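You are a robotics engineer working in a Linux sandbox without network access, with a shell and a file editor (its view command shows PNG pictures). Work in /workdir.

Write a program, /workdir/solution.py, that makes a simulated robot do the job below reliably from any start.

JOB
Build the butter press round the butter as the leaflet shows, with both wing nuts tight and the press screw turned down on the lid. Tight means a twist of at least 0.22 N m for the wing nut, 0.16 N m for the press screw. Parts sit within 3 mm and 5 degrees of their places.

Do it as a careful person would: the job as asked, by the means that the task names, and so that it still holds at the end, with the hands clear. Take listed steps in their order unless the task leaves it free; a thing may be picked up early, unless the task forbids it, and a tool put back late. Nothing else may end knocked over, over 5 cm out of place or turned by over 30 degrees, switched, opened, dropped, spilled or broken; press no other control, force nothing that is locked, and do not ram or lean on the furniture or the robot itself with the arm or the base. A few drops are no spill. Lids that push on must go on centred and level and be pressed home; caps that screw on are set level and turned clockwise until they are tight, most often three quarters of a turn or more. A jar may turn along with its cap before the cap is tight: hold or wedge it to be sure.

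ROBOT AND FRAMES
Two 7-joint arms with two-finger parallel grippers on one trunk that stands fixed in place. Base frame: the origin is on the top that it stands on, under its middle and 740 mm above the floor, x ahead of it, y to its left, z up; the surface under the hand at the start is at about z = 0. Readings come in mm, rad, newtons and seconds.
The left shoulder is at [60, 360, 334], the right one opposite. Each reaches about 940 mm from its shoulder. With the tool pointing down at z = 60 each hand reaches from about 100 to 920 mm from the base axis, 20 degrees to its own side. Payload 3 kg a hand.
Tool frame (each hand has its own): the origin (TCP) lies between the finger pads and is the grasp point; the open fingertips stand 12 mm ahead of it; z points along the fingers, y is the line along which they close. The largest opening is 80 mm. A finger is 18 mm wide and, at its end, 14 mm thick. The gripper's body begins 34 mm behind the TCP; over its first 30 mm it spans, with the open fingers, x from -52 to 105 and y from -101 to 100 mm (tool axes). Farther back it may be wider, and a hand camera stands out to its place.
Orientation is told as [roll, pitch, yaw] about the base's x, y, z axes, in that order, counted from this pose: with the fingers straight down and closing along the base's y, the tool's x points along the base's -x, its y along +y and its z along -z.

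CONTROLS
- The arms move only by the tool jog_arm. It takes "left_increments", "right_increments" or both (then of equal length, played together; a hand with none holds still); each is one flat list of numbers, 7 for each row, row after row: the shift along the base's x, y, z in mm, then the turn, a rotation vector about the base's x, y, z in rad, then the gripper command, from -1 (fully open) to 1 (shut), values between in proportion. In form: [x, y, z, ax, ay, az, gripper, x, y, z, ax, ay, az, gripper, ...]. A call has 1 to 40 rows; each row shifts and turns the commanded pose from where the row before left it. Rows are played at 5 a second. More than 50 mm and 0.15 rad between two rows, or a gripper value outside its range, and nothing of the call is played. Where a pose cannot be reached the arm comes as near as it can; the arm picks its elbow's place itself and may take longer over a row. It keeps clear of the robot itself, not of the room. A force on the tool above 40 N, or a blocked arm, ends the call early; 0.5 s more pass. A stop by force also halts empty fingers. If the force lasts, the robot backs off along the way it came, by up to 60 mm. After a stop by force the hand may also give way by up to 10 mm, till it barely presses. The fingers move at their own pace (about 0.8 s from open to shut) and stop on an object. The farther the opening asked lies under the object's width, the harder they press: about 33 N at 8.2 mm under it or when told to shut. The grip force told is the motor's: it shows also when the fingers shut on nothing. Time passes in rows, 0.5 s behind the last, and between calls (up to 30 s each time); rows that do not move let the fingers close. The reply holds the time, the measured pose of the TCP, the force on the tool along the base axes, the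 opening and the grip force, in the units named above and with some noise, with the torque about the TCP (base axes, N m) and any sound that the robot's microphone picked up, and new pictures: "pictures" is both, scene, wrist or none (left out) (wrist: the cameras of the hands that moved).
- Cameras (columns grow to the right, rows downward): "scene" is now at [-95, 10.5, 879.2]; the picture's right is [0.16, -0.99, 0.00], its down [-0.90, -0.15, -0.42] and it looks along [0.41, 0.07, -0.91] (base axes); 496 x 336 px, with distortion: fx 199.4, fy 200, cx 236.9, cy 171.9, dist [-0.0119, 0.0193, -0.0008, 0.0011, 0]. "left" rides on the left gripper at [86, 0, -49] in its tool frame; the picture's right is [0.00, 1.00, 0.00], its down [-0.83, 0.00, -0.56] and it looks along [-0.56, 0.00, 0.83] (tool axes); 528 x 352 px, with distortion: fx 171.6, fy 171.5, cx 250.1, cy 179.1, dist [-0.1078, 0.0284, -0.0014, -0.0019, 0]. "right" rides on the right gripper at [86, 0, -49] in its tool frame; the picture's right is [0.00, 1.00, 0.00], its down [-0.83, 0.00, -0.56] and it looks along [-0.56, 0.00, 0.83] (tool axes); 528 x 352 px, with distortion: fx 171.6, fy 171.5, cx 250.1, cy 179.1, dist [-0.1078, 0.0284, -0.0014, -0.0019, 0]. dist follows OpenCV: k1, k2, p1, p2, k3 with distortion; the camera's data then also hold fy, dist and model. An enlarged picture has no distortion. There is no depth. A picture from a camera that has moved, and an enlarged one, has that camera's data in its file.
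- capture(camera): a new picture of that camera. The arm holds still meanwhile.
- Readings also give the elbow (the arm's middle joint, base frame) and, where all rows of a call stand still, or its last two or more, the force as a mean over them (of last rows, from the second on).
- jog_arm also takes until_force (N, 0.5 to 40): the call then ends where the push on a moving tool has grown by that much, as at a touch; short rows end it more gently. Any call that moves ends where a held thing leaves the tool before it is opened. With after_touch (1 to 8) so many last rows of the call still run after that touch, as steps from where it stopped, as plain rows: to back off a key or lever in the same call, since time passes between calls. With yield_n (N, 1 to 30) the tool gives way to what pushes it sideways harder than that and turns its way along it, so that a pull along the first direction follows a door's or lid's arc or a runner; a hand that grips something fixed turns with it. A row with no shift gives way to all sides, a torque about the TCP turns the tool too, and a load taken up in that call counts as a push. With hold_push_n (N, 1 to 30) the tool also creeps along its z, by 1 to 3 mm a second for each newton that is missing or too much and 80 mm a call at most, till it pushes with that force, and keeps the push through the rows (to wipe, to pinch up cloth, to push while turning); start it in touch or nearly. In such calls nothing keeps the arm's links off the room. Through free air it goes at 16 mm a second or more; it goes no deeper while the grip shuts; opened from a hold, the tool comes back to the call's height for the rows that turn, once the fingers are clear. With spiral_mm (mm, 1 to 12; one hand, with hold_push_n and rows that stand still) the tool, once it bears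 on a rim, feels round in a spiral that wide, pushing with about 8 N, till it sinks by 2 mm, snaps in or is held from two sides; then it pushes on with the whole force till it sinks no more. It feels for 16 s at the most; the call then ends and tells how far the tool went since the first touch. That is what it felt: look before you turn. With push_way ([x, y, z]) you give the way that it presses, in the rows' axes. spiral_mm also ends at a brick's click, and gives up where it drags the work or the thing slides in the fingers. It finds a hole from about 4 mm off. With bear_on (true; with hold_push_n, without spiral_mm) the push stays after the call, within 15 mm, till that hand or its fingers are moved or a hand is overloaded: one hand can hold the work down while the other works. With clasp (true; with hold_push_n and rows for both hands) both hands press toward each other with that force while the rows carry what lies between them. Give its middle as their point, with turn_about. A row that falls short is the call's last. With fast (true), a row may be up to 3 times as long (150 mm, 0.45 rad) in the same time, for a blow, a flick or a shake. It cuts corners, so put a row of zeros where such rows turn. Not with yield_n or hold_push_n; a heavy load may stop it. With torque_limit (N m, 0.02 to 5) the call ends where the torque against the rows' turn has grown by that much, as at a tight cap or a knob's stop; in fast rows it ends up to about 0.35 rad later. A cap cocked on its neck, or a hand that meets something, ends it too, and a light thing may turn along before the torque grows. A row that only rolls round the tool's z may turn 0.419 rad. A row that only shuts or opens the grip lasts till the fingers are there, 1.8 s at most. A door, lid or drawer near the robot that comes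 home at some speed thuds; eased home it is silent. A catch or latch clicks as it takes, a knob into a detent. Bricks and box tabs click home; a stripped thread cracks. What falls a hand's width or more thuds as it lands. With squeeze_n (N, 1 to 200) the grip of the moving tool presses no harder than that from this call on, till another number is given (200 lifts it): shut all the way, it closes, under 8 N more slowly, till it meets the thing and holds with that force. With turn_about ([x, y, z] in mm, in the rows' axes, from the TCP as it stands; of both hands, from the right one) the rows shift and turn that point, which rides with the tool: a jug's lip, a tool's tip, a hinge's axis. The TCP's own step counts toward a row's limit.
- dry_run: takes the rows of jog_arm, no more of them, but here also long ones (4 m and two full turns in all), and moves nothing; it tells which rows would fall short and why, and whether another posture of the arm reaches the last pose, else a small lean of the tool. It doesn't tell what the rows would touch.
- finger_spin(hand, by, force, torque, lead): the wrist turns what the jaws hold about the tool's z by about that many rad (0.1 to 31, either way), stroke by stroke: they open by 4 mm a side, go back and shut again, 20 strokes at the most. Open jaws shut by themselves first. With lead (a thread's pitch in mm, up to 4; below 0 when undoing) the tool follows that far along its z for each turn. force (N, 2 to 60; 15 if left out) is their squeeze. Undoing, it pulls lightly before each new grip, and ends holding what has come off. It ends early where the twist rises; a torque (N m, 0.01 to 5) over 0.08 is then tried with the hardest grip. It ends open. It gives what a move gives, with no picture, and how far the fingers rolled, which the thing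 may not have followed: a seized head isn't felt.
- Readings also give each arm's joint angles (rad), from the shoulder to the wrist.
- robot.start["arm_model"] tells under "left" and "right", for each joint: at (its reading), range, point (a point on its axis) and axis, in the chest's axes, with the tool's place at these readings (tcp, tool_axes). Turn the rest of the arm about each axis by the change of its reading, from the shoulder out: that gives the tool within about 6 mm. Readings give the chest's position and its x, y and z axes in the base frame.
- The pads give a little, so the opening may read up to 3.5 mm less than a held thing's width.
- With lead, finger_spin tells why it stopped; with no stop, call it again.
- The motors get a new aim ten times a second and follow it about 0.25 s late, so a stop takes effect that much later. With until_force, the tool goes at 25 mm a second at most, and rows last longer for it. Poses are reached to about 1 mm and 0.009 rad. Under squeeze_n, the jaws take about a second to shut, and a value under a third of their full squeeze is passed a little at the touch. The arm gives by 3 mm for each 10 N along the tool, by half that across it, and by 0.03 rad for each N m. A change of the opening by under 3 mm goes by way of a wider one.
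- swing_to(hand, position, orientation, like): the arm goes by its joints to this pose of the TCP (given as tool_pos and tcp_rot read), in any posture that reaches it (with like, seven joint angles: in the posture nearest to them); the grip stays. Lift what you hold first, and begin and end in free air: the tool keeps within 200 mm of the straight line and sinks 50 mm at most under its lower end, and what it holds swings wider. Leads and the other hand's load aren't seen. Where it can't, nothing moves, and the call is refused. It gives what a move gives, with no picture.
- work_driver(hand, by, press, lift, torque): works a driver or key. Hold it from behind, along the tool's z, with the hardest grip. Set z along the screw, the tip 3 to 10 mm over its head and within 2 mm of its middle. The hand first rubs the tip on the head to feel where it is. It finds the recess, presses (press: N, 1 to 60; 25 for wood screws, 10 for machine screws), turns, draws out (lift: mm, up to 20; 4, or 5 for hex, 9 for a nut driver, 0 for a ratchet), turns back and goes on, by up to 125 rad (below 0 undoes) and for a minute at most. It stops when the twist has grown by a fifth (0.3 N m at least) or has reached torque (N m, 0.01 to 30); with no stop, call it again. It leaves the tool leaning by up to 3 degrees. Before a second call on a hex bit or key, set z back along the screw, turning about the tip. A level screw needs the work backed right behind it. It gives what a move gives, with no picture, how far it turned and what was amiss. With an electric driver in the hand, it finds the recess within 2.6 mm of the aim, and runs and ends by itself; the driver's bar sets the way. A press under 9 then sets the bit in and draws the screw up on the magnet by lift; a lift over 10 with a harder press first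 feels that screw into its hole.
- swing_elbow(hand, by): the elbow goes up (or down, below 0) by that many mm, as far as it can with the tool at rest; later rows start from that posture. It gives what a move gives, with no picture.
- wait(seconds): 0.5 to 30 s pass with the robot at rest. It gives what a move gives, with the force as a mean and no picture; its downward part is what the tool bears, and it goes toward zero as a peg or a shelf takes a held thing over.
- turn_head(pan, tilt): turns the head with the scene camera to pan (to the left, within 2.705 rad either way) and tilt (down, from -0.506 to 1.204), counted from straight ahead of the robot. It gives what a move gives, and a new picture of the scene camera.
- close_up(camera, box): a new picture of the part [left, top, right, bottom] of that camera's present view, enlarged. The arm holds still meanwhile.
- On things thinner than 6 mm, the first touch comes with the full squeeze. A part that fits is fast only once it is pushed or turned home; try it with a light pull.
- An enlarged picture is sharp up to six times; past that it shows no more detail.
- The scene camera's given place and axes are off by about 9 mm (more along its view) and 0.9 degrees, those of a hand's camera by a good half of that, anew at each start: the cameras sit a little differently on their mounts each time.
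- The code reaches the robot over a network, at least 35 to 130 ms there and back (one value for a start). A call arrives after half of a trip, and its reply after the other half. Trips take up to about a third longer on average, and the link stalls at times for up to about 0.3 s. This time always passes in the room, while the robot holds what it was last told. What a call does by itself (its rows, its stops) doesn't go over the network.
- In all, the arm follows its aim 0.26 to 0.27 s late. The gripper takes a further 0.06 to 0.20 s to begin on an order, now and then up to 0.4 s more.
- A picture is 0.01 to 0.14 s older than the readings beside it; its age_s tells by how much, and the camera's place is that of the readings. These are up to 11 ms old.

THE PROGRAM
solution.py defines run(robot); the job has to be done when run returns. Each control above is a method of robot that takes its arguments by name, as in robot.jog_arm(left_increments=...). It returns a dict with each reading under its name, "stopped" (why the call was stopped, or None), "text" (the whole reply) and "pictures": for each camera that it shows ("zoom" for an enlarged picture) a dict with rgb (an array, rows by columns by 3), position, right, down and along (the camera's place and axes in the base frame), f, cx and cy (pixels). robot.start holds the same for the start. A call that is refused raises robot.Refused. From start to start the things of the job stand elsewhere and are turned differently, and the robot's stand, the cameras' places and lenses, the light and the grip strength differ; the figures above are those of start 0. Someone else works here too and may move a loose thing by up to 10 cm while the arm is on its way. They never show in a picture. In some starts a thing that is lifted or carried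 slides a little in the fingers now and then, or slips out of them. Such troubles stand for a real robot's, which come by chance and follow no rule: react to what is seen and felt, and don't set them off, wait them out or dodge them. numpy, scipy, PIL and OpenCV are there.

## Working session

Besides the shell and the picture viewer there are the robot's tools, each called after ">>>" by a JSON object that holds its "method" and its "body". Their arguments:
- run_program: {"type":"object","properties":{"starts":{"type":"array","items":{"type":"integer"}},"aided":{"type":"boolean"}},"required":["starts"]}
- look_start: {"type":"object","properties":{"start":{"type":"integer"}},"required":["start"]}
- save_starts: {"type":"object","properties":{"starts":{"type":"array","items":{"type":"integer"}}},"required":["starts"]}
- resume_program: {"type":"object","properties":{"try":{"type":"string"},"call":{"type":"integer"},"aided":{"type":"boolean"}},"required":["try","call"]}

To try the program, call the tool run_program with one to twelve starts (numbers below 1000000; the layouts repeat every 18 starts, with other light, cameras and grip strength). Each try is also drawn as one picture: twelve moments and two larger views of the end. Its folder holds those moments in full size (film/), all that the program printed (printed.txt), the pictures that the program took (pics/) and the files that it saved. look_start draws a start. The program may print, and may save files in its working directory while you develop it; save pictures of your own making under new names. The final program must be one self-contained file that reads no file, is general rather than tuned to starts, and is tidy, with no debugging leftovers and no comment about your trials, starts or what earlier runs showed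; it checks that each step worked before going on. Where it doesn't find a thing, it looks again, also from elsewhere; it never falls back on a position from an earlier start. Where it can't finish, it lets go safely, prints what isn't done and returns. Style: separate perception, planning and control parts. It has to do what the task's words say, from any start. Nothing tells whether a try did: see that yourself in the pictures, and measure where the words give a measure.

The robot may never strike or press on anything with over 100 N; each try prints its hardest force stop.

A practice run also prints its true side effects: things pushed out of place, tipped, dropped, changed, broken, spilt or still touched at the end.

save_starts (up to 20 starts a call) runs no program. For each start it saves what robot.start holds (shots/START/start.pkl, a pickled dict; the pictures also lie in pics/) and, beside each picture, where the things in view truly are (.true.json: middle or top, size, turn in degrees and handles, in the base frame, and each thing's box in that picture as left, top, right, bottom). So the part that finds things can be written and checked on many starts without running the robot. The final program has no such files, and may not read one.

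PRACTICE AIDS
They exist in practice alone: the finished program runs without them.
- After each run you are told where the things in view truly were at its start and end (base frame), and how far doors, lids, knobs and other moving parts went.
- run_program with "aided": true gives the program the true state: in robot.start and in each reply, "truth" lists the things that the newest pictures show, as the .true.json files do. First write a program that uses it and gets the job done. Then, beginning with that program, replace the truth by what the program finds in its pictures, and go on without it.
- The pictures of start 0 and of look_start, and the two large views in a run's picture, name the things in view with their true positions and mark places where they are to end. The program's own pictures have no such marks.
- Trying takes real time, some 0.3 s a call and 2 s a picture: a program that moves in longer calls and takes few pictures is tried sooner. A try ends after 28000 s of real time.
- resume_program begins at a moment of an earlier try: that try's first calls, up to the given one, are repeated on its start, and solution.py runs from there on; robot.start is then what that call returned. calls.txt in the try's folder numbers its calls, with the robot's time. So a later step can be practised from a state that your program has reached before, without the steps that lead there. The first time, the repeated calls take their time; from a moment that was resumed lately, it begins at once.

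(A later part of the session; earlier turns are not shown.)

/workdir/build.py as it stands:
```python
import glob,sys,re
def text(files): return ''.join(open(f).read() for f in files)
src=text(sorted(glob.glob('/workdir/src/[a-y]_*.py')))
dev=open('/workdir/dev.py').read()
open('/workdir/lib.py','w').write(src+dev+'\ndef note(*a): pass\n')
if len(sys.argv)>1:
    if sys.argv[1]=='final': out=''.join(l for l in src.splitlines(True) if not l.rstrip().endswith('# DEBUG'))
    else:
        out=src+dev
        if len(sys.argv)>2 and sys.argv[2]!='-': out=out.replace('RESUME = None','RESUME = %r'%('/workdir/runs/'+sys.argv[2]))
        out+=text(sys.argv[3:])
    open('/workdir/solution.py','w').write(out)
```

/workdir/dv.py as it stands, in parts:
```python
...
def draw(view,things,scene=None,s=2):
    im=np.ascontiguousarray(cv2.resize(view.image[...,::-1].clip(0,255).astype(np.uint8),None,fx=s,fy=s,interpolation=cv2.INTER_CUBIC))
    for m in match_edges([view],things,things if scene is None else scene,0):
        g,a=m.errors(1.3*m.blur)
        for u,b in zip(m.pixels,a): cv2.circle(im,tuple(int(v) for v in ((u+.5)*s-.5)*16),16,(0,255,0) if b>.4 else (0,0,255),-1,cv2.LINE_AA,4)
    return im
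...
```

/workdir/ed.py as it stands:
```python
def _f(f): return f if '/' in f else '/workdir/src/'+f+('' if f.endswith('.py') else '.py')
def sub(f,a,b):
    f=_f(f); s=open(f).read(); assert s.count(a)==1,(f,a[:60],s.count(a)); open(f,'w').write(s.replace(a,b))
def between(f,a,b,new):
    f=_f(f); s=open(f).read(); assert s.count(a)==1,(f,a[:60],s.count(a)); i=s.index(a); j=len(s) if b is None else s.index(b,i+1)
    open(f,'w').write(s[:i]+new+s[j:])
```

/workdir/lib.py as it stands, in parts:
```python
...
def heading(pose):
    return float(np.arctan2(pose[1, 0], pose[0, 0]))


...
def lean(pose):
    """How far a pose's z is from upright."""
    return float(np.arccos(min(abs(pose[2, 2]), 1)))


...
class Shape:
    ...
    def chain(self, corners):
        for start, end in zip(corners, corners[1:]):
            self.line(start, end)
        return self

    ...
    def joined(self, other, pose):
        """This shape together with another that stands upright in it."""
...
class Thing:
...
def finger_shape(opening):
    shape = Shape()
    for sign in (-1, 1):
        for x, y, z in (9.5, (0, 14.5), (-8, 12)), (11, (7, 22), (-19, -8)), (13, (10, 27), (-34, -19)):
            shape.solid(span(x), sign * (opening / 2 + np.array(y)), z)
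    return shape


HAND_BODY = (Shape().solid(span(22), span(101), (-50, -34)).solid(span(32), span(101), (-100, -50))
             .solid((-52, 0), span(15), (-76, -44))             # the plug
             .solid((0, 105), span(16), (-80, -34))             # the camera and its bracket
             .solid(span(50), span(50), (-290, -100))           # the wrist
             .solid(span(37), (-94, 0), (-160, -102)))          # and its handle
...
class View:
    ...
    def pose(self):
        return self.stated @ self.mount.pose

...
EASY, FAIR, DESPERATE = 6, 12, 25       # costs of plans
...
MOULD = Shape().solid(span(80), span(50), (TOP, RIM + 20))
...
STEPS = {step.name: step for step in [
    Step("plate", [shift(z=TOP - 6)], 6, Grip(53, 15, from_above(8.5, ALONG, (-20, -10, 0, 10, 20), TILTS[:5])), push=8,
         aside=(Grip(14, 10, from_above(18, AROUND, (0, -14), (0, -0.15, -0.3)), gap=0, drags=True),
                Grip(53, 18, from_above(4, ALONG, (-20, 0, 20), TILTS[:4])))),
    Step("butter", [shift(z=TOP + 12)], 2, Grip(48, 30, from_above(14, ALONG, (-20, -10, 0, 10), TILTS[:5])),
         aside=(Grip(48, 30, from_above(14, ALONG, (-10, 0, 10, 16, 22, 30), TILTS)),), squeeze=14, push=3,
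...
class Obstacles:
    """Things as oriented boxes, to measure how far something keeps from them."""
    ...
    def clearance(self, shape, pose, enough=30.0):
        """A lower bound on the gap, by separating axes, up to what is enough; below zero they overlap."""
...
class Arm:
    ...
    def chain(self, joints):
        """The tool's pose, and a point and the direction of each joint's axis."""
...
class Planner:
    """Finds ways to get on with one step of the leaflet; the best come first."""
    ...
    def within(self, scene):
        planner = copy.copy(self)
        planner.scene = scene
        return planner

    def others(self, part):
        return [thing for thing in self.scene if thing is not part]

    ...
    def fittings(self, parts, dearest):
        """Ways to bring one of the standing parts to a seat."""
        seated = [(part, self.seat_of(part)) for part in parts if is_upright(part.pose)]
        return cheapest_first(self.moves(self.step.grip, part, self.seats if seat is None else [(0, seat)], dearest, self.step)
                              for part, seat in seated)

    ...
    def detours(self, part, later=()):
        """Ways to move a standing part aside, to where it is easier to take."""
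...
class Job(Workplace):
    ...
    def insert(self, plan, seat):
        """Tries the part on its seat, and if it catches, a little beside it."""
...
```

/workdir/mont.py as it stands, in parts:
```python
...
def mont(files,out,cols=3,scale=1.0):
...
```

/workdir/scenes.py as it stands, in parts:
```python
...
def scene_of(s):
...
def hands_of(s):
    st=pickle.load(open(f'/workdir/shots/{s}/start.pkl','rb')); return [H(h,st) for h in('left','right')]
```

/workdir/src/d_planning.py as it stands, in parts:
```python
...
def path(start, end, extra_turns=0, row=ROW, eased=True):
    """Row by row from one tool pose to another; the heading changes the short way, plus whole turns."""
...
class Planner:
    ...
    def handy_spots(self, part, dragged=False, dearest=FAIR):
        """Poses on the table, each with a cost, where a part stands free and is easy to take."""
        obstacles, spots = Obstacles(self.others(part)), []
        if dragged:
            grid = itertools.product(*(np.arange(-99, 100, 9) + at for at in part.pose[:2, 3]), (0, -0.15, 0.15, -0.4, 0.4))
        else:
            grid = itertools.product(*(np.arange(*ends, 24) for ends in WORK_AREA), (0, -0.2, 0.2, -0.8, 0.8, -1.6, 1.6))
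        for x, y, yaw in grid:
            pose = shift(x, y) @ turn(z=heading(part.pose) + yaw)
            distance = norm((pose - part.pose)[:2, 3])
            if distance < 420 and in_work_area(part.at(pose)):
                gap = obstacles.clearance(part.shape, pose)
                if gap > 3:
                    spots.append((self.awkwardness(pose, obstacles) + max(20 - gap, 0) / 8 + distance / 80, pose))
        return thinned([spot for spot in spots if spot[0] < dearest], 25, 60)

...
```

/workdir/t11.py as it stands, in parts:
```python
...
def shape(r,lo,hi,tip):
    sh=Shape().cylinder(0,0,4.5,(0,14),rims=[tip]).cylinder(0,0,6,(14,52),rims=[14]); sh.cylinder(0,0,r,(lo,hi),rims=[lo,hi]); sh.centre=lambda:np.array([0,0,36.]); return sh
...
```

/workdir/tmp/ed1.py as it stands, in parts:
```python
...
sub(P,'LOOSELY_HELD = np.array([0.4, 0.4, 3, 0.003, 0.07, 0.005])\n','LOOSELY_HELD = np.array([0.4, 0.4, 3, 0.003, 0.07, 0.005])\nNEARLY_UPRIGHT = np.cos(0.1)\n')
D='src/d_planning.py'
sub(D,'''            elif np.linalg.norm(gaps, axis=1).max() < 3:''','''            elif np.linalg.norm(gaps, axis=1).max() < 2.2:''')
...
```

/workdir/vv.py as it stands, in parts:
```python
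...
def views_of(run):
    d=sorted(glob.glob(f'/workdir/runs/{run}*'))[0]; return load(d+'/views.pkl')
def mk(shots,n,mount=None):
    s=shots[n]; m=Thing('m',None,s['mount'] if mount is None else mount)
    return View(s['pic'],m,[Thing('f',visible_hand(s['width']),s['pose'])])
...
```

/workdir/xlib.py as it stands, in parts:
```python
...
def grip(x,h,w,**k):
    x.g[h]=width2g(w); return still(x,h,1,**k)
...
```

```bash
cd /workdir && cat > /tmp/e.py <<'E'
import sys; sys.path.insert(0,'/workdir')
from ed import *
sub('d_planning.py','''            grid = itertools.product(*(np.arange(-99, 100, 9) + at for at in part.pose[:2, 3]), (0, -0.15, 0.15, -0.4, 0.4))
''','''            yaws = (0, -0.15, 0.15, -0.4, 0.4) if part.name == "plate" else (0,)     # a long bar does not turn along
            grid = itertools.product(*(np.arange(-99, 100, 9) + at for at in part.pose[:2, 3]), yaws)
''')
E
python /tmp/e.py; time ./allplan
```

```text
0: | drag plate [258 298]->[285 298] r c2.1 room0.76 2s | drag crossbar [463 74]->[445 2] l c4.5 room0.70 1s | fit butter [237 472]->[291 64] l c8.5 tilt0.45 room0.00 0s | fit clamp [169 -180]->[303 133] l c11.6 off35 tilt0.60 room0.69 0s | CARRY nut [167 -255]->[300 115] r c2.0 tilt0.75 room0.12 1s | total 3
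1: | drag crossbar [496 72]->[451 117] l c0.3 room0.82 1s | total 1
2: | fit plate [270 290]->[278 52] r c7.5 off10 tilt0.15 room0.60 0s | CARRY butter [241 462]->[278 27] l c10.2 off16 tilt0.85 room0.11 1s | CARRY nut [186 -235]->[277 104] r c2.1 tilt0.75 room0.16 1s | CARRY nut [328 -360]->[277 104] r c0.1 tilt0.30 room0.18 3s | total 6
3: | drag crossbar [493 60]->[439 69] l c0.3 room0.85 1s | CARRY crossbar [439 69]->[148 108] r c4.2 room0.83 1s | CARRY nut [249 -316]->[320 32] l c1.2 room0.74 0s | total 3
4: | drag plate [203 275]->[221 248] r c3.6 off14 tilt0.15 room0.96 1s | CARRY crossbar [469 56]->[316 276] r c12.4 off45 tilt0.25 room0.78 1s | total 3
5: | drag crossbar [462 98]->[453 134] l c3.0 room0.81 1s | CARRY nut [215 -337]->[296 99] r c6.4 tilt0.85 room0.06 1s | total 2
6: | fit plate [275 315]->[309 47] r c8.5 off10 tilt0.15 room0.26 0s | drag crossbar [462 57]->[435 30] l c0.8 room0.86 1s | CARRY crossbar [435 30]->[148 108] r c4.6 room0.83 1s | CARRY clamp [273 -125]->[268 -156] l c11.4 off40 tilt0.45 room0.91 1s | total 5
7: | drag plate [157 219]->[157 156] r c3.4 tilt0.30 room0.69 1s | drag crossbar [475 35]->[457 35] l c2.0 room0.88 1s | CARRY crossbar [457 35]->[196 156] r c6.1 room0.94 1s | CARRY butter [230 475]->[338 8] l c3.8 tilt0.60 room0.07 1s | CARRY nut [245 -358]->[338 -19] r c2.5 tilt0.85 room0.39 0s | total 5
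8: | CARRY crossbar [476 -2]->[148 84] r c12.4 off75 tilt0.25 room1.04 1s | fit nut [244 -320]->[336 181] l c10.4 room0.19 0s | CARRY nut [144 -248]->[324 21] r c2.4 tilt0.85 room0.15 0s | total 1
9: | fit plate [269 327]->[328 64] r c8.7 off20 room0.37 0s | drag crossbar [477 -3]->[450 33] r c1.9 room0.69 1s | CARRY crossbar [450 33]->[148 84] r c4.2 room0.79 1s | total 3
10: | drag crossbar [473 9]->[446 18] l c0.3 room0.87 1s | CARRY crossbar [446 18]->[148 84] r c4.1 room0.79 1s | CARRY nut [187 -265]->[322 111] r c4.0 tilt0.75 room0.14 0s | fit nut [234 -273]->[300 -47] l c9.6 room0.92 0s | total 4
11: | drag plate [162 231]->[162 186] r c3.7 off14 tilt0.15 room0.80 2s | CARRY crossbar [464 110]->[436 204] l c11.7 off30 room0.75 1s | CARRY butter [245 459]->[313 13] l c6.8 tilt0.60 room0.00 2s | fit nut [271 -340]->[308 146] l c8.1 room0.18 0s | CARRY nut [211 -275]->[314 -14] r c2.0 tilt0.75 room0.16 1s | total 6
12: | drag plate [215 288]->[278 324] r c4.5 tilt0.30 room0.85 1s | CARRY butter [239 474]->[265 43] l c6.9 tilt0.60 room0.00 2s | CARRY nut [157 -242]->[284 117] r c2.5 tilt0.85 room0.12 1s | CARRY nut [340 -354]->[284 117] r c-0.4 tilt0.15 room0.12 3s | total 8
13: | drag crossbar [492 35]->[456 8] l c3.2 room0.88 1s | CARRY crossbar [456 8]->[172 60] l c5.6 room0.15 1s | fit nut [260 -325]->[346 187] l c9.4 room0.22 0s | CARRY nut [203 -238]->[340 27] r c2.1 tilt0.75 room0.19 1s | total 3
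14: | drag plate [179 279]->[278 261] r c13.0 off14 room0.97 1s | drag crossbar [470 -11]->[434 34] r c1.6 room0.79 1s | CARRY crossbar [434 34]->[388 204] l c3.1 room0.41 1s | fit clamp [298 -132]->[324 -17] r c9.5 off35 tilt0.60 room0.16 0s | CARRY nut [167 -223]->[284 99] r c2.2 tilt0.75 room0.20 0s | total 4
15: | drag plate [193 299]->[238 272] r c6.2 off14 tilt0.30 room0.79 1s | CARRY butter [298 456]->[293 70] l c4.9 off30 tilt0.30 room0.09 1s | CARRY nut [150 -245]->[296 -7] r c3.1 tilt0.85 room0.13 1s | CARRY nut [259 -333]->[296 -7] r c2.1 tilt0.75 room0.39 0s | total 3
16: | drag plate [242 287]->[179 215] r c4.6 room0.92 2s | drag crossbar [456 20]->[438 92] l c8.1 room0.81 1s | CARRY nut [156 -231]->[261 96] r c2.6 tilt0.75 room0.13 1s | total 4
17: | drag plate [194 291]->[176 201] r c7.1 off14 tilt0.15 room0.93 1s | CARRY crossbar [442 110]->[244 -108] l c5.9 room0.78 1s | fit clamp [184 -178]->[334 18] r c7.7 off15 tilt0.60 room0.00 0s | CARRY nut [222 -329]->[334 37] r c3.2 tilt0.75 room0.15 1s | total 4
real	0m45.124s
user	1m19.782s
sys	0m0.160s
```

```bash
cd /workdir && cat > t21.py <<'E'
from scenes import *
import sys
np.set_printoptions(precision=0,suppress=True,linewidth=200)
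first=lambda S: next(itertools.chain.from_iterable(S),None)
for s in map(int,sys.argv[1:]):
    scene=scene_of(s); hands=hands_of(s); B=scene[0]
    pl=[t for t in scene if t.name=='plate'][0]; scene.remove(pl); B.shape=B.shape.joined(pl.shape,STEPS['plate'].seats[0])
    bs=STEPS['crossbar']; bar=[t for t in scene if t.name=='crossbar'][0]; later=[Thing('mould',MOULD,B.pose)]
    print(s,'board',B.pose[:2,3],round(np.degrees(heading(B.pose))),'bar',bar.pose[:2,3],round(np.degrees(heading(bar.pose))))
    for _ in range(3):
        P=Planner(bs,bs.seats,hands,scene)
        p=next(P.within(scene+later).fittings([bar],EASY),None); done=bool(p)
        p=p or first([P.detours(bar,later),P.detours(bar)])
        o=Obstacles(P.others(bar)); pick=bar.pose@p.grasp
        print('   ','fit' if done else 'drag' if p.grip.drags else 'carry',p.hand.side,round(p.cost,1),p.goal[:2,3],'off',round(p.grasp[0,3]),'tilt',round(lean(pick),2),'body',round(o.clearance(HAND_BODY,pick),1),'fingers',round(o.clearance(finger_shape(p.grip.opening),pick),1),'goalgap',round(o.clearance(bar.shape,p.goal),1))
        if done: break
        bar.pose=p.goal
E
./py t21.py 0 1 2 3 4 5 6 7 8 9 10 11 12 13 14 15 16 17
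```

```text
0 board [291.  64.] -100 bar [463.  74.] -81
    drag left 4.5 [445.   2.] off 0 tilt 0.0 body 30.0 fingers 30.0 goalgap 10.6
    fit left 2.7 [291.  64.] off 0 tilt 0.0 body 7.9 fingers 30.0 goalgap -20.0
1 board [292.  46.] -82 bar [496.  72.] -90
    drag left 0.3 [451. 117.] off 0 tilt 0.0 body 27.0 fingers 30.0 goalgap 30.0
    fit left -0.3 [292.  46.] off 0 tilt 0.0 body 13.9 fingers 30.0 goalgap -20.0
2 board [278.  52.] -89 bar [432. 101.] -68
    fit left 2.2 [278.  52.] off 15 tilt 0.5 body 13.9 fingers 30.0 goalgap -20.0
3 board [322.  84.] -92 bar [493.  60.] -91
    drag left 0.3 [439.  69.] off 0 tilt 0.0 body 20.4 fingers 30.0 goalgap 28.3
    carry right 4.2 [148. 108.] off 0 tilt 0.0 body 14.5 fingers 3.8 goalgap 30.0
    fit right 0.3 [322.  84.] off 0 tilt 0.0 body 26.5 fingers 30.0 goalgap -20.0
4 board [317.  53.] -104 bar [469.  56.] -82
    carry right 12.4 [316. 276.] off -45 tilt 0.25 body 5.5 fingers 9.7 goalgap 22.6
    fit right 1.0 [317.  53.] off 0 tilt 0.0 body 14.3 fingers 30.0 goalgap -20.0
5 board [309.  49.] -75 bar [462.  98.] -83
    drag left 3.0 [453. 134.] off 0 tilt 0.0 body 27.8 fingers 30.0 goalgap 22.1
    fit right 2.6 [309.  49.] off 0 tilt 0.25 body 9.5 fingers 30.0 goalgap -20.0
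6 board [309.  47.] -103 bar [462.  57.] -95
    drag left 0.8 [435.  30.] off 0 tilt 0.0 body 26.0 fingers 30.0 goalgap 22.3
    carry right 4.6 [148. 108.] off 0 tilt 0.0 body 10.1 fingers 11.5 goalgap 30.0
    fit right 0.3 [309.  47.] off 0 tilt 0.0 body 26.5 fingers 30.0 goalgap -20.0
7 board [338.  33.] -90 bar [475.  35.] -94
    drag left 2.0 [457.  35.] off 0 tilt 0.0 body 26.0 fingers 30.0 goalgap 23.3
    carry right 6.1 [196. 156.] off 0 tilt 0.0 body 7.4 fingers 4.8 goalgap 30.0
    fit right 0.5 [338.  33.] off 0 tilt 0.0 body 26.5 fingers 22.2 goalgap -20.0
8 board [328.  73.] -94 bar [476.  -2.] -77
    carry right 12.4 [148.  84.] off -75 tilt 0.25 body 9.2 fingers 10.2 goalgap 30.0
    fit right 0.3 [328.  73.] off 0 tilt 0.0 body 14.1 fingers 30.0 goalgap -20.0
9 board [328.  64.] -84 bar [477.  -3.] -98
    drag right 1.9 [450.  33.] off 0 tilt 0.0 body 26.0 fingers 30.0 goalgap 8.8
    carry right 4.2 [148.  84.] off 0 tilt 0.0 body 12.9 fingers 3.2 goalgap 30.0
    fit right 0.3 [328.  64.] off 0 tilt 0.0 body 26.5 fingers 30.0 goalgap -20.0
10 board [315.  60.] -98 bar [473.   9.] -96
    drag left 0.3 [446.  18.] off 0 tilt 0.0 body 30.0 fingers 30.0 goalgap 30.0
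    carry right 4.1 [148.  84.] off 0 tilt 0.0 body 14.5 fingers 16.6 goalgap 30.0
    fit right 0.2 [315.  60.] off 0 tilt 0.0 body 23.0 fingers 30.0 goalgap -20.0
11 board [312.  38.] -88 bar [464. 110.] -92
    carry left 11.7 [436. 204.] off 30 tilt 0.0 body 2.5 fingers 30.0 goalgap 5.7
    fit left -0.4 [312.  38.] off 0 tilt 0.0 body 15.0 fingers 17.1 goalgap -20.0
12 board [271.  67.] -104 bar [455.  80.] -101
    fit left 0.7 [271.  67.] off 0 tilt 0.25 body 12.6 fingers 30.0 goalgap -20.0
13 board [342.  79.] -92 bar [492.  35.] -97
    drag left 3.2 [456.   8.] off 0 tilt 0.0 body 26.0 fingers 30.0 goalgap 23.7
    carry left 5.6 [172.  60.] off 0 tilt 0.0 body 7.7 fingers 2.1 goalgap 21.3
    fit left -0.2 [342.  79.] off 0 tilt 0.0 body 26.5 fingers 30.0 goalgap -20.0
14 board [301.  50.] -71 bar [470. -11.] -87
    drag right 1.6 [434.  34.] off 0 tilt 0.0 body 26.0 fingers 30.0 goalgap 11.9
    carry left 3.1 [388. 204.] off 0 tilt 0.0 body 13.6 fingers 5.7 goalgap 8.7
    fit left -0.2 [301.  50.] off 0 tilt 0.0 body 21.6 fingers 13.0 goalgap -20.0
15 board [294.  45.] -88 bar [457. 143.] -94
    fit left 1.6 [294.  45.] off 0 tilt 0.0 body 7.4 fingers 30.0 goalgap -20.0
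16 board [283.  49.] -65 bar [456.  20.] -89
    drag left 8.1 [438.  92.] off 0 tilt 0.0 body 26.0 fingers 30.0 goalgap 6.7
    fit left 3.1 [283.  49.] off -15 tilt 0.0 body 7.2 fingers 30.0 goalgap -20.0
17 board [334.  89.] -90 bar [442. 110.] -90
    carry left 5.9 [ 244. -108.] off 0 tilt 0.0 body 14.5 fingers 0.5 goalgap 24.9
    fit right -0.0 [334.  89.] off 0 tilt 0.0 body 18.5 fingers 19.1 goalgap -20.0
```

```bash
cd /workdir && cat > /tmp/e.py <<'E'
import sys; sys.path.insert(0,'/workdir')
from ed import *
sub('d_planning.py','''(0, -0.15, 0.15, -0.4, 0.4) if part.name == "plate" else (0,)     # a long bar does not turn along
''','''(0, -0.15, 0.15) + (-0.4, 0.4) * (part.name == "plate")      # a long bar hardly turns along
''')
E
python /tmp/e.py; python build.py; ./py t21.py 0 4 5 7 8 9 11 14 16 17
```

```text
0 board [291.  64.] -100 bar [463.  74.] -81
    drag left 3.5 [445.  11.] off 0 tilt 0.0 body 30.0 fingers 30.0 goalgap 17.9
    fit left 2.7 [291.  64.] off 0 tilt 0.0 body 7.0 fingers 30.0 goalgap -20.0
4 board [317.  53.] -104 bar [469.  56.] -82
    carry right 12.4 [316. 276.] off -45 tilt 0.25 body 5.5 fingers 9.7 goalgap 22.6
    fit right 1.0 [317.  53.] off 0 tilt 0.0 body 14.3 fingers 30.0 goalgap -20.0
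5 board [309.  49.] -75 bar [462.  98.] -83
    drag left 3.0 [453. 143.] off 0 tilt 0.0 body 27.8 fingers 30.0 goalgap 13.0
    fit left 1.8 [309.  49.] off 0 tilt 0.0 body 7.1 fingers 30.0 goalgap -20.0
7 board [338.  33.] -90 bar [475.  35.] -94
    drag left 12.2 [457. 134.] off 0 tilt 0.0 body 26.0 fingers 30.0 goalgap 5.2
    fit left 5.3 [338.  33.] off 0 tilt 0.0 body 6.4 fingers 4.1 goalgap -20.0
8 board [328.  73.] -94 bar [476.  -2.] -77
    carry right 12.4 [148.  84.] off -75 tilt 0.25 body 9.2 fingers 10.2 goalgap 30.0
    fit right 0.3 [328.  73.] off 0 tilt 0.0 body 14.1 fingers 30.0 goalgap -20.0
9 board [328.  64.] -84 bar [477.  -3.] -98
    drag right 0.5 [450.  33.] off 0 tilt 0.0 body 26.0 fingers 30.0 goalgap 22.7
    carry left 3.2 [412. 252.] off 0 tilt 0.0 body 14.5 fingers 3.7 goalgap 10.3
    fit left -0.7 [328.  64.] off 0 tilt 0.0 body 15.5 fingers 21.5 goalgap -20.0
11 board [312.  38.] -88 bar [464. 110.] -92
    drag left 1.5 [446. 146.] off 0 tilt 0.0 body 26.0 fingers 30.0 goalgap 11.9
    fit left 0.3 [312.  38.] off 0 tilt 0.0 body 16.3 fingers 17.5 goalgap -20.0
14 board [301.  50.] -71 bar [470. -11.] -87
    drag right 0.7 [434.  25.] off 0 tilt 0.0 body 26.0 fingers 30.0 goalgap 22.1
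    carry left 3.0 [364. 228.] off 0 tilt 0.0 body 11.6 fingers 3.1 goalgap 23.9
    fit left -0.2 [301.  50.] off 0 tilt 0.0 body 10.5 fingers 5.2 goalgap -20.0
16 board [283.  49.] -65 bar [456.  20.] -89
    drag left 6.0 [438.  92.] off 0 tilt 0.0 body 26.0 fingers 30.0 goalgap 6.9
    fit left 3.5 [283.  49.] off 0 tilt 0.0 body 5.3 fingers 30.0 goalgap -20.0
17 board [334.  89.] -90 bar [442. 110.] -90
    carry left 5.9 [ 244. -108.] off 0 tilt 0.0 body 14.5 fingers 0.5 goalgap 24.9
    fit right -0.0 [334.  89.] off 0 tilt 0.0 body 18.5 fingers 19.1 goalgap -20.0
```

```bash
cd /workdir && for f in runs/0[23]*/log.txt; do awk -v f=$f '/  press 0/{print $4, f}' $f; done | sort -n | head -40 | awk '{printf "%s %s; ", $1, substr($2,6,12)}'; echo; grep -h 'press moved' runs/*/log.txt | cut -c1-150 | head; grep -B3 -A1 '  press 0.3' runs/033_start119/log.txt | cut -c1-170 | head -30
```

```text
0.31 030_start124; 0.31 033_start119; 0.32 030_start124; 0.32 033_start119; 0.32 033_start119; 0.33 030_start124; 0.34 030_start124; 0.34 030_start124; 0.34 033_start119; 0.39 030_start124; 0.40 030_start124; 0.42 030_start124; 0.43 033_start119; 0.45 030_start124; 0.50 033_start119; 0.51 030_start124; 0.52 033_start124; 0.55 027_start114; 0.55 033_start113; 0.56 027_start116; 0.56 030_start124; 0.56 033_start124; 0.57 027_start114; 0.57 030_start124; 0.57 033_start119; 0.58 027_start116; 0.58 033_start104; 0.59 027_start109; 0.59 033_start113; 0.60 033_start113; 0.60 033_start115; 
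 116  254.1 press moved 0.83 <board [319.4 29.3 0.00] 90.9 err [0.40 0.30 0.00] -0.1 t0>
 441  985.4 plan clamp left fit 4.5 [0.00 15.0 45.1] 0.60 0.89 [315.0 -32.6] 
 443  988.4 close look 0.86 [0.78 0.99] <clamp [277.4 -130.6 -0.00] 89.5 err [0.41 0.38 -0.00] -0.5 t0> v443
 446  993.0 gripped 12.9 [0.41 -0.39 0.47]
 449  998.1   press 0.32 v449 <board [312.4 38.9 0.05] 91.7 err [0.35 1.00 0.05] -0.3 t0>
 449  998.1 TROUBLE the press is not where it was [[299.4 -34.0 147.1]]
--
 494 1097.4 plan clamp left fit 4.5 [0.00 -15.0 45.1] 0.60 0.89 [315.0 -32.5] 
 496 1100.6 close look 0.83 [-0.53 0.90] <clamp [243.4 -132.0 0.00] -88.7 err [0.41 1.04 0.00] -0.7 t0> v496
 499 1105.0 gripped 12.8 [0.32 -1.01 0.77]
 502 1110.5   press 0.34 v502 <board [312.7 38.5 0.05] 91.7 err [0.71 0.55 0.05] -0.3 t0>
 502 1110.5 TROUBLE the press is not where it was [[301.5 -32.4 145.2]]
--
 547 1211.2 plan clamp left fit 4.5 [0.00 15.0 45.1] 0.60 0.89 [315.0 -32.1] 
 549 1214.4 close look 0.85 [-0.81 0.41] <clamp [243.8 -132.6 0.00] 91.3 err [-0.18 0.36 0.00] -0.7 t0> v549
 552 1218.8 gripped 12.4 [-0.38 0.42 -0.23]
 555 1224.3   press 0.32 v555 <board [312.8 38.9 0.13] 91.7 err [0.78 0.92 0.13] -0.3 t0>
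 555 1224.3 TROUBLE the press is not where it was [[298.6 -32.8 145.5]]
--
 600 1324.1 plan clamp left fit 4.5 [0.00 15.0 45.1] 0.60 0.21 [310.7 108.5] 
 602 1327.3 close look 0.83 [-1.16 0.62] <clamp [243.1 -132.3 0.00] 91.4 err [0.06 0.68 0.00] -0.6 t0> v602
 605 1331.8 gripped 12.6 [0.16 -0.09 0.07]
 608 1339.3   press 0.31 v608 <board [312.0 38.6 0.06] 91.9 err [-0.03 0.53 0.06] -0.1 t0>
 608 1339.3 TROUBLE the press is not where it was [[296.1 106.9 144.4]]
```

```bash
cd /workdir && ls -la runs/030_start124/views.pkl runs/033_start124/views.pkl; grep -E '  press 0.[345]' runs/030_start124/log.txt runs/033_start124/log.txt | cut -c1-150; cat vv.py
```

```text
-rw-r--r-- 1 agent agent 39523902 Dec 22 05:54 runs/030_start124/views.pkl
-rw-r--r-- 1 agent agent 36515187 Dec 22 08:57 runs/033_start124/views.pkl
runs/030_start124/log.txt: 241  507.9   press 0.51 v241 <board [282.2 49.5 0.37] 116.3 err [1.30 0.53 0.37] 0.3 t0>
runs/030_start124/log.txt: 255  537.4   press 0.42 v255 <board [282.1 50.0 0.05] 116.3 err [1.12 1.09 0.05] 0.3 t0>
runs/030_start124/log.txt: 259  542.5   press 0.39 v259 <board [282.4 49.9 0.06] 116.3 err [1.34 0.99 0.06] 0.3 t0>
runs/030_start124/log.txt: 263  547.6   press 0.40 v263 <board [282.2 49.5 0.04] 116.3 err [1.24 0.52 0.04] 0.3 t0>
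runs/030_start124/log.txt: 267  552.9   press 0.45 v267 <board [282.5 50.7 0.60] 116.1 err [1.40 1.77 0.60] 0.1 t0>
runs/030_start124/log.txt: 273  560.8   press 0.56 v273 <board [282.0 50.1 0.51] 116.2 err [1.02 1.19 0.51] 0.2 t0>
runs/030_start124/log.txt: 280  570.3   press 0.32 v280 <board [284.9 50.3 0.14] 115.4 err [3.9 1.22 0.14] -0.6 t0>
runs/030_start124/log.txt: 313  632.1   press 0.57 v313 <board [282.2 48.9 0.66] 116.3 err [1.30 -0.14 0.66] 0.3 t0>
runs/030_start124/log.txt: 319  640.5   press 0.31 v319 <board [284.6 50.2 0.18] 117.7 err [3.6 1.21 0.18] 1.7 t0>
runs/030_start124/log.txt: 359  709.6   press 0.34 v359 <board [285.0 50.6 0.05] 115.1 err [4.0 1.57 0.05] -0.9 t0>
runs/030_start124/log.txt: 392  769.5   press 0.34 v392 <board [284.6 50.4 0.06] 114.9 err [3.6 1.49 0.06] -1.1 t0>
runs/030_start124/log.txt: 425  832.9   press 0.33 v425 <board [284.7 50.5 0.18] 117.8 err [3.7 1.52 0.18] 1.8 t0>
runs/033_start124/log.txt: 512 1001.5   press 0.56 v512 <board [284.1 48.6 0.07] 114.7 err [1.08 0.60 5.1] -0.3 t0>
runs/033_start124/log.txt: 553 1080.6   press 0.52 v553 <board [283.5 49.0 0.01] 114.7 err [0.65 1.05 5.0] -0.3 t0>
from dv import *
import sys,glob
def views_of(run):
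    d=sorted(glob.glob(f'/workdir/runs/{run}*'))[0]; return load(d+'/views.pkl')
def mk(shots,n,mount=None):
    s=shots[n]; m=Thing('m',None,s['mount'] if mount is None else mount)
    return View(s['pic'],m,[Thing('f',visible_hand(s['width']),s['pose'])])
if __name__=='__main__':
    shots,views=views_of(sys.argv[1]); ims=[]
    for a in sys.argv[2:]:
        n=int(a.rstrip('r')); rec=[v for v in views if v[1]==n]
        v=mk(shots,n,rec[-1][4] if rec else None)
        if a.endswith('r') or not rec: ims.append(cv2.resize(np.ascontiguousarray(((shots[n]['pic']['rgb'][...,::-1]/255.)**.7*255).astype(np.uint8)),None,fx=1.5,fy=1.5,interpolation=cv2.INTER_CUBIC)); continue
        scene=rec[-1][2]; th=[t for t in scene if any(np.allclose(t.pose,x.pose) for x in rec[-1][3])]
        v.image=(v.image/255)**.7*255
        ims.append(draw(v,th,scene,1.5))
    mont(ims,'tmp/a.png',2 if len(ims)>1 else 1)
```

```bash
cd /workdir && cat > t22.py <<'E'
from vv import *
shots,views=views_of(sys.argv[1]); ims=[]
for a in sys.argv[2:]:
    n=int(a); rec=[v for v in views if v[1]==n]; v=mk(shots,n,rec[0][4]); scene=rec[0][2]
    v.image=(v.image/255)**.7*255
    ims.append(draw(v,[scene[0]],scene,1.5))
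mont(ims,'tmp/a.png',2)
E
./py t22.py 030_start124 241 259 280 319; sed -n '/^ 245/,/^ 285/p' runs/030_start124/log.txt | grep -v -E 'dry|detect' | cut -c1-160 | head -30
```

```text
(no output)
```

View /workdir/tmp/a.png

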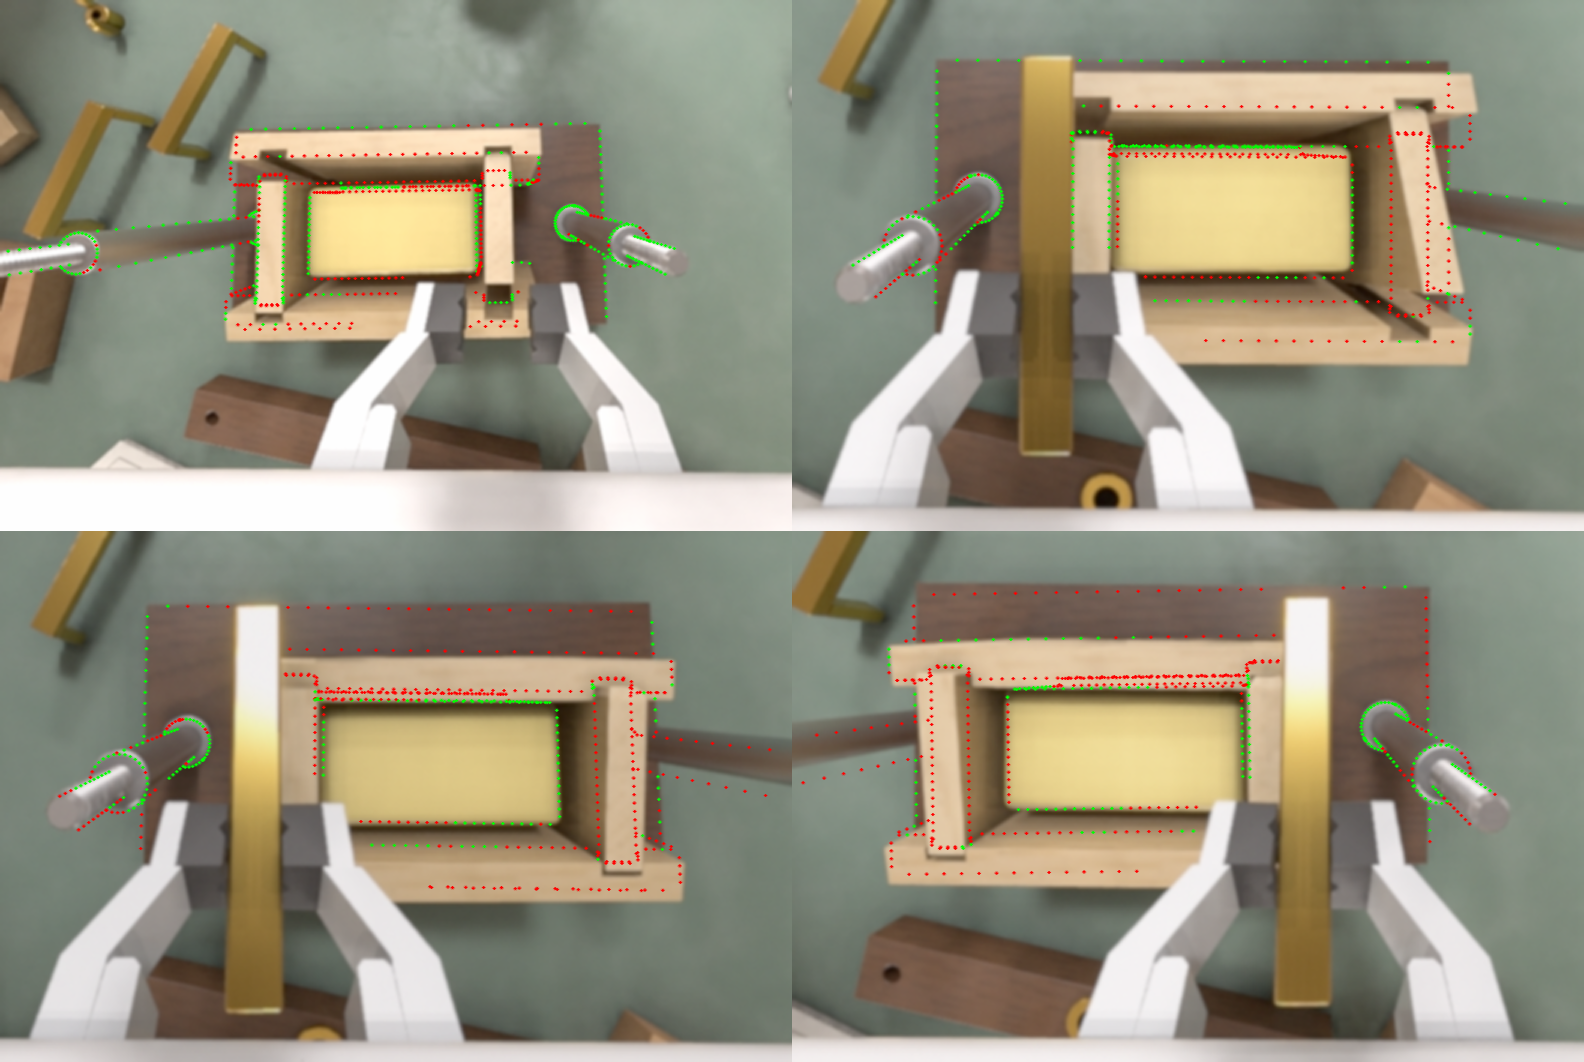

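```bash
cd /workdir && ls runs/033_start119 | head -30 | tr '\n' ' '; ./lg 033_start119 100 720 150 'found|close look|gripped|dry|held' | head -90
```

```text
calls.txt film.png log.txt printed.txt solution.py state128.pkl state151.pkl state171.pkl state192.pkl state215.pkl state37.pkl state662.pkl state680.pkl state707.pkl state729.pkl state816.pkl state89.pkl state959.pkl  102  238.8 set down [0.84 -0.63 0.20](1 0 1)
 114  264.1 plan butter right fit 1.52 [-10.0 0 27.3] 0.15 1.12 [312.9 38.3] 
 122  277.9 sight 0.80 [0.27 -0.10] [-0.21 -0.41 -0.15](0 -3 -1) v122 <butter [312.7 37.6 51.0] -87.8 err [0.72 0.73 -0.52] 0.2 t0>
 124  281.7 insert [0.56 0.16 0.24](-2 0 -3) [0.40 -0.10 -1.20] [0 -0.04 -0.02]
 128  286.3 verify 0.83 [0.79 -0.53 0.86](7 2 -6) v128 <butter [313.5 38.0 40.9] -88.6 err [0.59 -0.12 0.36] -0.6 t0> <board [312.8 38.5 0] 91.8 err [
 135  302.6 plan side left fit -0.64 [0 0 76.5] 0 0.52 [278.3 37.5] 
 143  319.3 sight 0.83 [0.51 -0.56] [0.20 -0.13 5.9](0 2 2) v143 <side [277.4 37.8 84.8] -88.1 err [0.48 0.71 0.84] -0.1 t0>
 147  327.7 insert [0.67 -0.32 0.04](3 2 3) [-0.20 -0.20 -0.90] [0 -0.03 0.06]
 151  331.4 verify 0.87 [0.39 0.12 0.59](6 -6 0) v151 <side [278.4 37.4 18.6] -88.3 err [0.18 0.15 0.59] -0.3 t0> <board [312.5 38.2 0] 91.7 err [0.48
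 154  339.4 plan side left fit -0.16 [0 0 76.5] 0 0.13 [347.0 39.2] 
 163  361.4 sight 0.83 [0.14 0.23] [0.23 0.18 3.3](-1 0 1) v163 <side [346.1 39.5 89.6] 91.6 err [-0.15 0.28 0.59] -0.4 t1>
 167  370.0 insert [0.76 -0.07 -0.11](0 2 1) [-0.60 0.80 0.70] [-0.02 0.04 0.06]
 171  374.2 verify 0.86 [0.06 0.57 1.24](7 0 1) v171 <side [347.3 40.0 19.2] 91.8 err [0.29 0.77 1.24] -0.2 t0> <board [312.7 38.4 0] 91.7 err [0.75 0
 177  388.9 plan end right fit 2.23 [0 15.0 69.8] 0.60 0.92 [314.4 -18.0] 
 185  404.2 sight 0.94 [0.74 -0.79] [0.10 -0.16 -0.07](0 0 -1) v185 <end [314.3 -19.7 101.3] -88.0 err [1.41 -0.55 0.29] 0.0 t0>
 188  413.0 insert [0.08 0.56 0.12](-3 -4 -4) [0.50 -0.10 -0.40] [0 0.05 0]
 192  417.1 verify 0.95 [-0.15 -0.10 0.03](1 4 -6) v192 <end [315.2 -18.5 28.0] -88.6 err [1.30 0.50 0.03] -0.6 t0> <board [313.6 38.1 0] 91.7 err [1.
 200  435.5 plan end left fit 3.5 [0 15.0 69.8] 0.60 0.24 [311.9 94.6] 
 208  449.6 sight 0.87 [-1.70 0.39] [0.18 -0.21 0.11](0 0 -1) v208 <end [312.5 95.8 101.5] 92.3 err [1.52 0.74 2.48] 0.3 t4>
 211  458.3 insert [-0.93 -0.95 1.01](1 2 3) [0.60 -0.70 1.30] [0 -0.05 0.02]
 215  462.4 verify 0.54 [-0.34 -0.10 0.30](3 -4 -6) v215 <end [310.0 94.6 28.3] 91.3 err [-0.13 0.47 0.30] -0.7 t1> <board [312.0 38.2 0] 91.7 err [0 
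 221  477.9 plan clamp right fit 3.6 [0 -15.0 45.1] 0.60 0.82 [314.1 -32.3] 
 229  490.6 sight 0.87 [1.67 -0.23] [0.01 0.21 -0.08](-1 -1 2) v229 <clamp [313.0 -32.8 101.7] 91.7 err [0.96 0.24 -0.35] -0.3 t0>
 233  499.2 insert [6.7 0.54 6.0](1 -10 -2) [4.7 0.90 0.60] [0.05 -0.19 -0.03]
 236  502.4   press 0.50 v236 <board [313.1 38.2 0.05] 91.9 err [1.20 0.23 0.05] -0.1 t0>
 236  502.4 sight 0.76 [-0.57 0.19] [6.5 -0.02 1.63](0 140 0) v236 <clamp [308.6 -33.7 103.5] 92.1 err [0.30 0.43 -2.67] 0.1 t14>
 236  502.4 TROUBLE the clamp has shifted in the fingers [[330.0 -32.8 146.4]]
 236  502.4 park 1.30 [340.0 -180.0]
 239  515.9 set down [0.71 0.20 1.63](5 1 -2)
 269  566.6 locate 0.29 0.78 <clamp [344.2 -178.3 0.07] 80.8 err [0.92 1.19 0.01] -0.2 t0> [0.08 0 1] v263 v266 v269
 271  577.6 plan clamp right fit 3.7 [0 -15.0 45.1] 0.60 0.88 [315.2 -32.5] 
 278  588.4 TROUBLE the part slipped out of the fingers [[358.1 -181.6 206.2]]
 306  634.4 locate 0.36 0.80 <clamp [368.7 -195.8 6.4] 141.0 err [0.76 -1.04 -0.81] 64.0 t90> [1 0.01 -0.01] v300 v303 v306
 308  655.2 plan clamp right pinchcarry 4.6 [9.0 25.9 32.3] 0.01 0.51 [360.0 -198.0] [1 0 0]
 317  670.4 set down [0.15 -0.50 0.63](-2 -1 -2)
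 345  718.4 locate 0.36 0.80 <clamp [359.9 -198.8 5.9] -167.1 err [1.03 -0.76 -1.09] -77.1 t90> [1 0.01 0] v339 v342 v345
 347  754.1 plan clamp right pinchcarry 14.2 [9.0 25.9 32.2] 0.40 0.37 [358.0 -200.0] [0 1 0]
 357  782.2 set down [0.02 0.03 0.54](0 2 -3)
 385  833.0 locate 0.26 0.82 <clamp [358.4 -201.8 49.7] -90.8 err [0.38 -0.55 -0.39] -0.8 t90> [0 1 -0] v379 v382 v385
 392  880.1 plan clamp left pinchcarry 9.0 [0 25.8 32.2] 0.80 0 [360.0 -180.0] [0 0 1]
 401  900.0 set down [-1.02 -0.76 -6.8](0 5 0)
 434  961.6 locate 0.27 0.76 <clamp [336.3 -193.6 -0.40] 119.9 err [0.35 0.12 -0.40] -0.1 t0> [0.01 -0.01 1] v428 v431 v434
 441  985.4 plan clamp left fit 4.5 [0 15.0 45.1] 0.60 0.89 [315.0 -32.6] 
 449  998.1   press 0.32 v449 <board [312.4 38.9 0.05] 91.7 err [0.35 1 0.05] -0.3 t0>
 449  998.1 TROUBLE the press is not where it was [[299.4 -34.0 147.1]]
 449  998.1 park 1.98 [244.0 -132.0]
 452 1010.2 set down [-0.64 -0.12 -0.18](-5 -1 -1)
 487 1072.6 locate 0.32 0.86 <clamp [244.1 -132.7 -0.16] -88.3 err [0.95 0.14 -0.16] -0.3 t0> [-0.01 0.01 1] v481 v484 v487
 494 1097.4 plan clamp left fit 4.5 [0 -15.0 45.1] 0.60 0.89 [315.0 -32.5] 
 502 1110.5   press 0.34 v502 <board [312.7 38.5 0.05] 91.7 err [0.71 0.55 0.05] -0.3 t0>
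 502 1110.5 TROUBLE the press is not where it was [[301.5 -32.4 145.2]]
 502 1110.5 park 1.99 [244.0 -132.0]
 505 1122.3 set down [-0.02 -0.10 -0](3 0 -3)
 540 1186.7 locate 0.32 0.87 <clamp [244.8 -132.9 -0.02] 91.7 err [0.63 -0.05 -0.02] -0.3 t0> [0.01 -0.01 1] v534 v537 v540
 547 1211.2 plan clamp left fit 4.5 [0 15.0 45.1] 0.60 0.89 [315.0 -32.1] 
 555 1224.3   press 0.32 v555 <board [312.8 38.9 0.13] 91.7 err [0.78 0.92 0.13] -0.3 t0>
 555 1224.3 TROUBLE the press is not where it was [[298.6 -32.8 145.5]]
 555 1224.3 park 1.99 [244.0 -132.0]
 558 1236.2 set down [-0.76 -0.60 -0.30](-1 -7 -4)
 593 1300.0 locate 0.31 0.85 <clamp [244.3 -132.7 -0.58] 91.8 err [1.22 0.06 -0.58] -0.2 t0> [0.01 -0.01 1] v587 v590 v593
 600 1324.1 plan clamp left fit 4.5 [0 15.0 45.1] 0.60 0.21 [310.7 108.5] 
 608 1339.3   press 0.31 v608 <board [312.0 38.6 0.06] 91.9 err [-0.03 0.53 0.06] -0.1 t0>
 608 1339.3 TROUBLE the press is not where it was [[296.1 106.9 144.4]]
 608 1339.3 park 1.56 [412.0 204.0]
 612 1363.0 set down [0.23 0.06 -0.04](-4 0 -2)
 643 1418.8 locate 0.24 0.68 <clamp [411.3 203.7 0.32] 179.7 err [0.52 -0.54 0.32] -0.3 t0> [0.01 -0.01 1] v637 v640 v643
 645 1431.6 plan clamp left fit 3.8 [0 -15.0 45.1] 0.60 0.15 [314.9 -32.6] 
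 653 1446.1   press 0.43 v653 <board [312.9 38.1 0.07] 91.8 err [0.91 0.13 0.07] -0.2 t0>
 653 1446.1 sight 0.88 [0.11 0.21] [0.23 0.28 0.14](0 1 0) v653 <clamp [314.0 -31.6 101.1] 91.8 err [-0.05 -0.65 0.07] -0.2 t1>
 657 1456.1 insert [1.32 -0.38 0.40](-5 -4 1) [-2.40 1.50 11.1] [-0.03 -0.05 0.04]
 662 1461.5 verify 0.76 [0.19 -0.54 -0.27](4 -1 13) v662 <clamp [315.9 -32.8 62.7] 92.5 err [-0.11 0.18 -1.27] 0.5 t0> <board [313.5 38.2 0] 91.8 err 
 665 1467.9 plan clamp left fit 4.8 [0 15.0 45.1] 0.60 0.22 [311.4 108.7] 
 673 1481.9   press 0.57 v673 <board [310.9 38.3 0.13] 91.4 err [-1 0.23 0.13] -0.6 t0>
 673 1481.9 sight 0.85 [-2.64 0.02] [-1.03 -0.27 0.02](0 0 0) v673 <clamp [309.2 109.2 99.1] 91.8 err [-0.77 0.15 -0.88] -0.2 t1>
 676 1488.3 insert [0.13 -0.04 -0.30](2 0 -0) [-1.10 0.20 0.40] [-0.04 0 -0.01]
 680 1492.0 verify 0.77 [-0.68 0.96 0.41](9 29 -3) v680 <clamp [309.4 109.6 63.4] 91.4 err [-0.04 0.41 -0.60] 0.4 t0> <board [312.1 38.1 0] 91.6 err [
 686 1509.4 plan lid right fit 0.32 [0 0 30.3] 0.30 0.10 [312.1 38.1] 
 694 1524.9 sight 0.66 [0.93 -0.10] [0.48 0.31 0.23](0 1 -37) v694 <lid [311.9 39.4 103.8] 93.6 err [-0.28 0.23 2.83] -0.4 t0>
 698 1531.6 insert [0.42 -0.32 2.82](2 -6 0) [-0.30 0.20 1.20] [0.05 -0.03 0.02]
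 700 1533.1 sight 0.79 [-0.08 0.13] [-0.92 0.66 2.69](-2 -16 -41) v700 <lid [312.8 37.1 100.2] 91.9 err [0.67 0.35 0.15] -0.1 t1>
 703 1538.6 insert [0.81 0 0.07](0 -3 2) [-1 0.70 -0.60] [-0.01 -0.02 0.01]
 707 1542.7 verify 0.68 [0.33 0.47 1.34](-23 5 -22) v707 <lid [313.2 38.7 81.3] 90.4 err [0.33 1.06 1.33] -1.6 t0> <board [312.9 38.2 0] 91.6 err [0.9
 714 1560.0 plan crossbar left fit 2.11 [0 0 20.5] 0 0.67 [312.9 38.2] 
```

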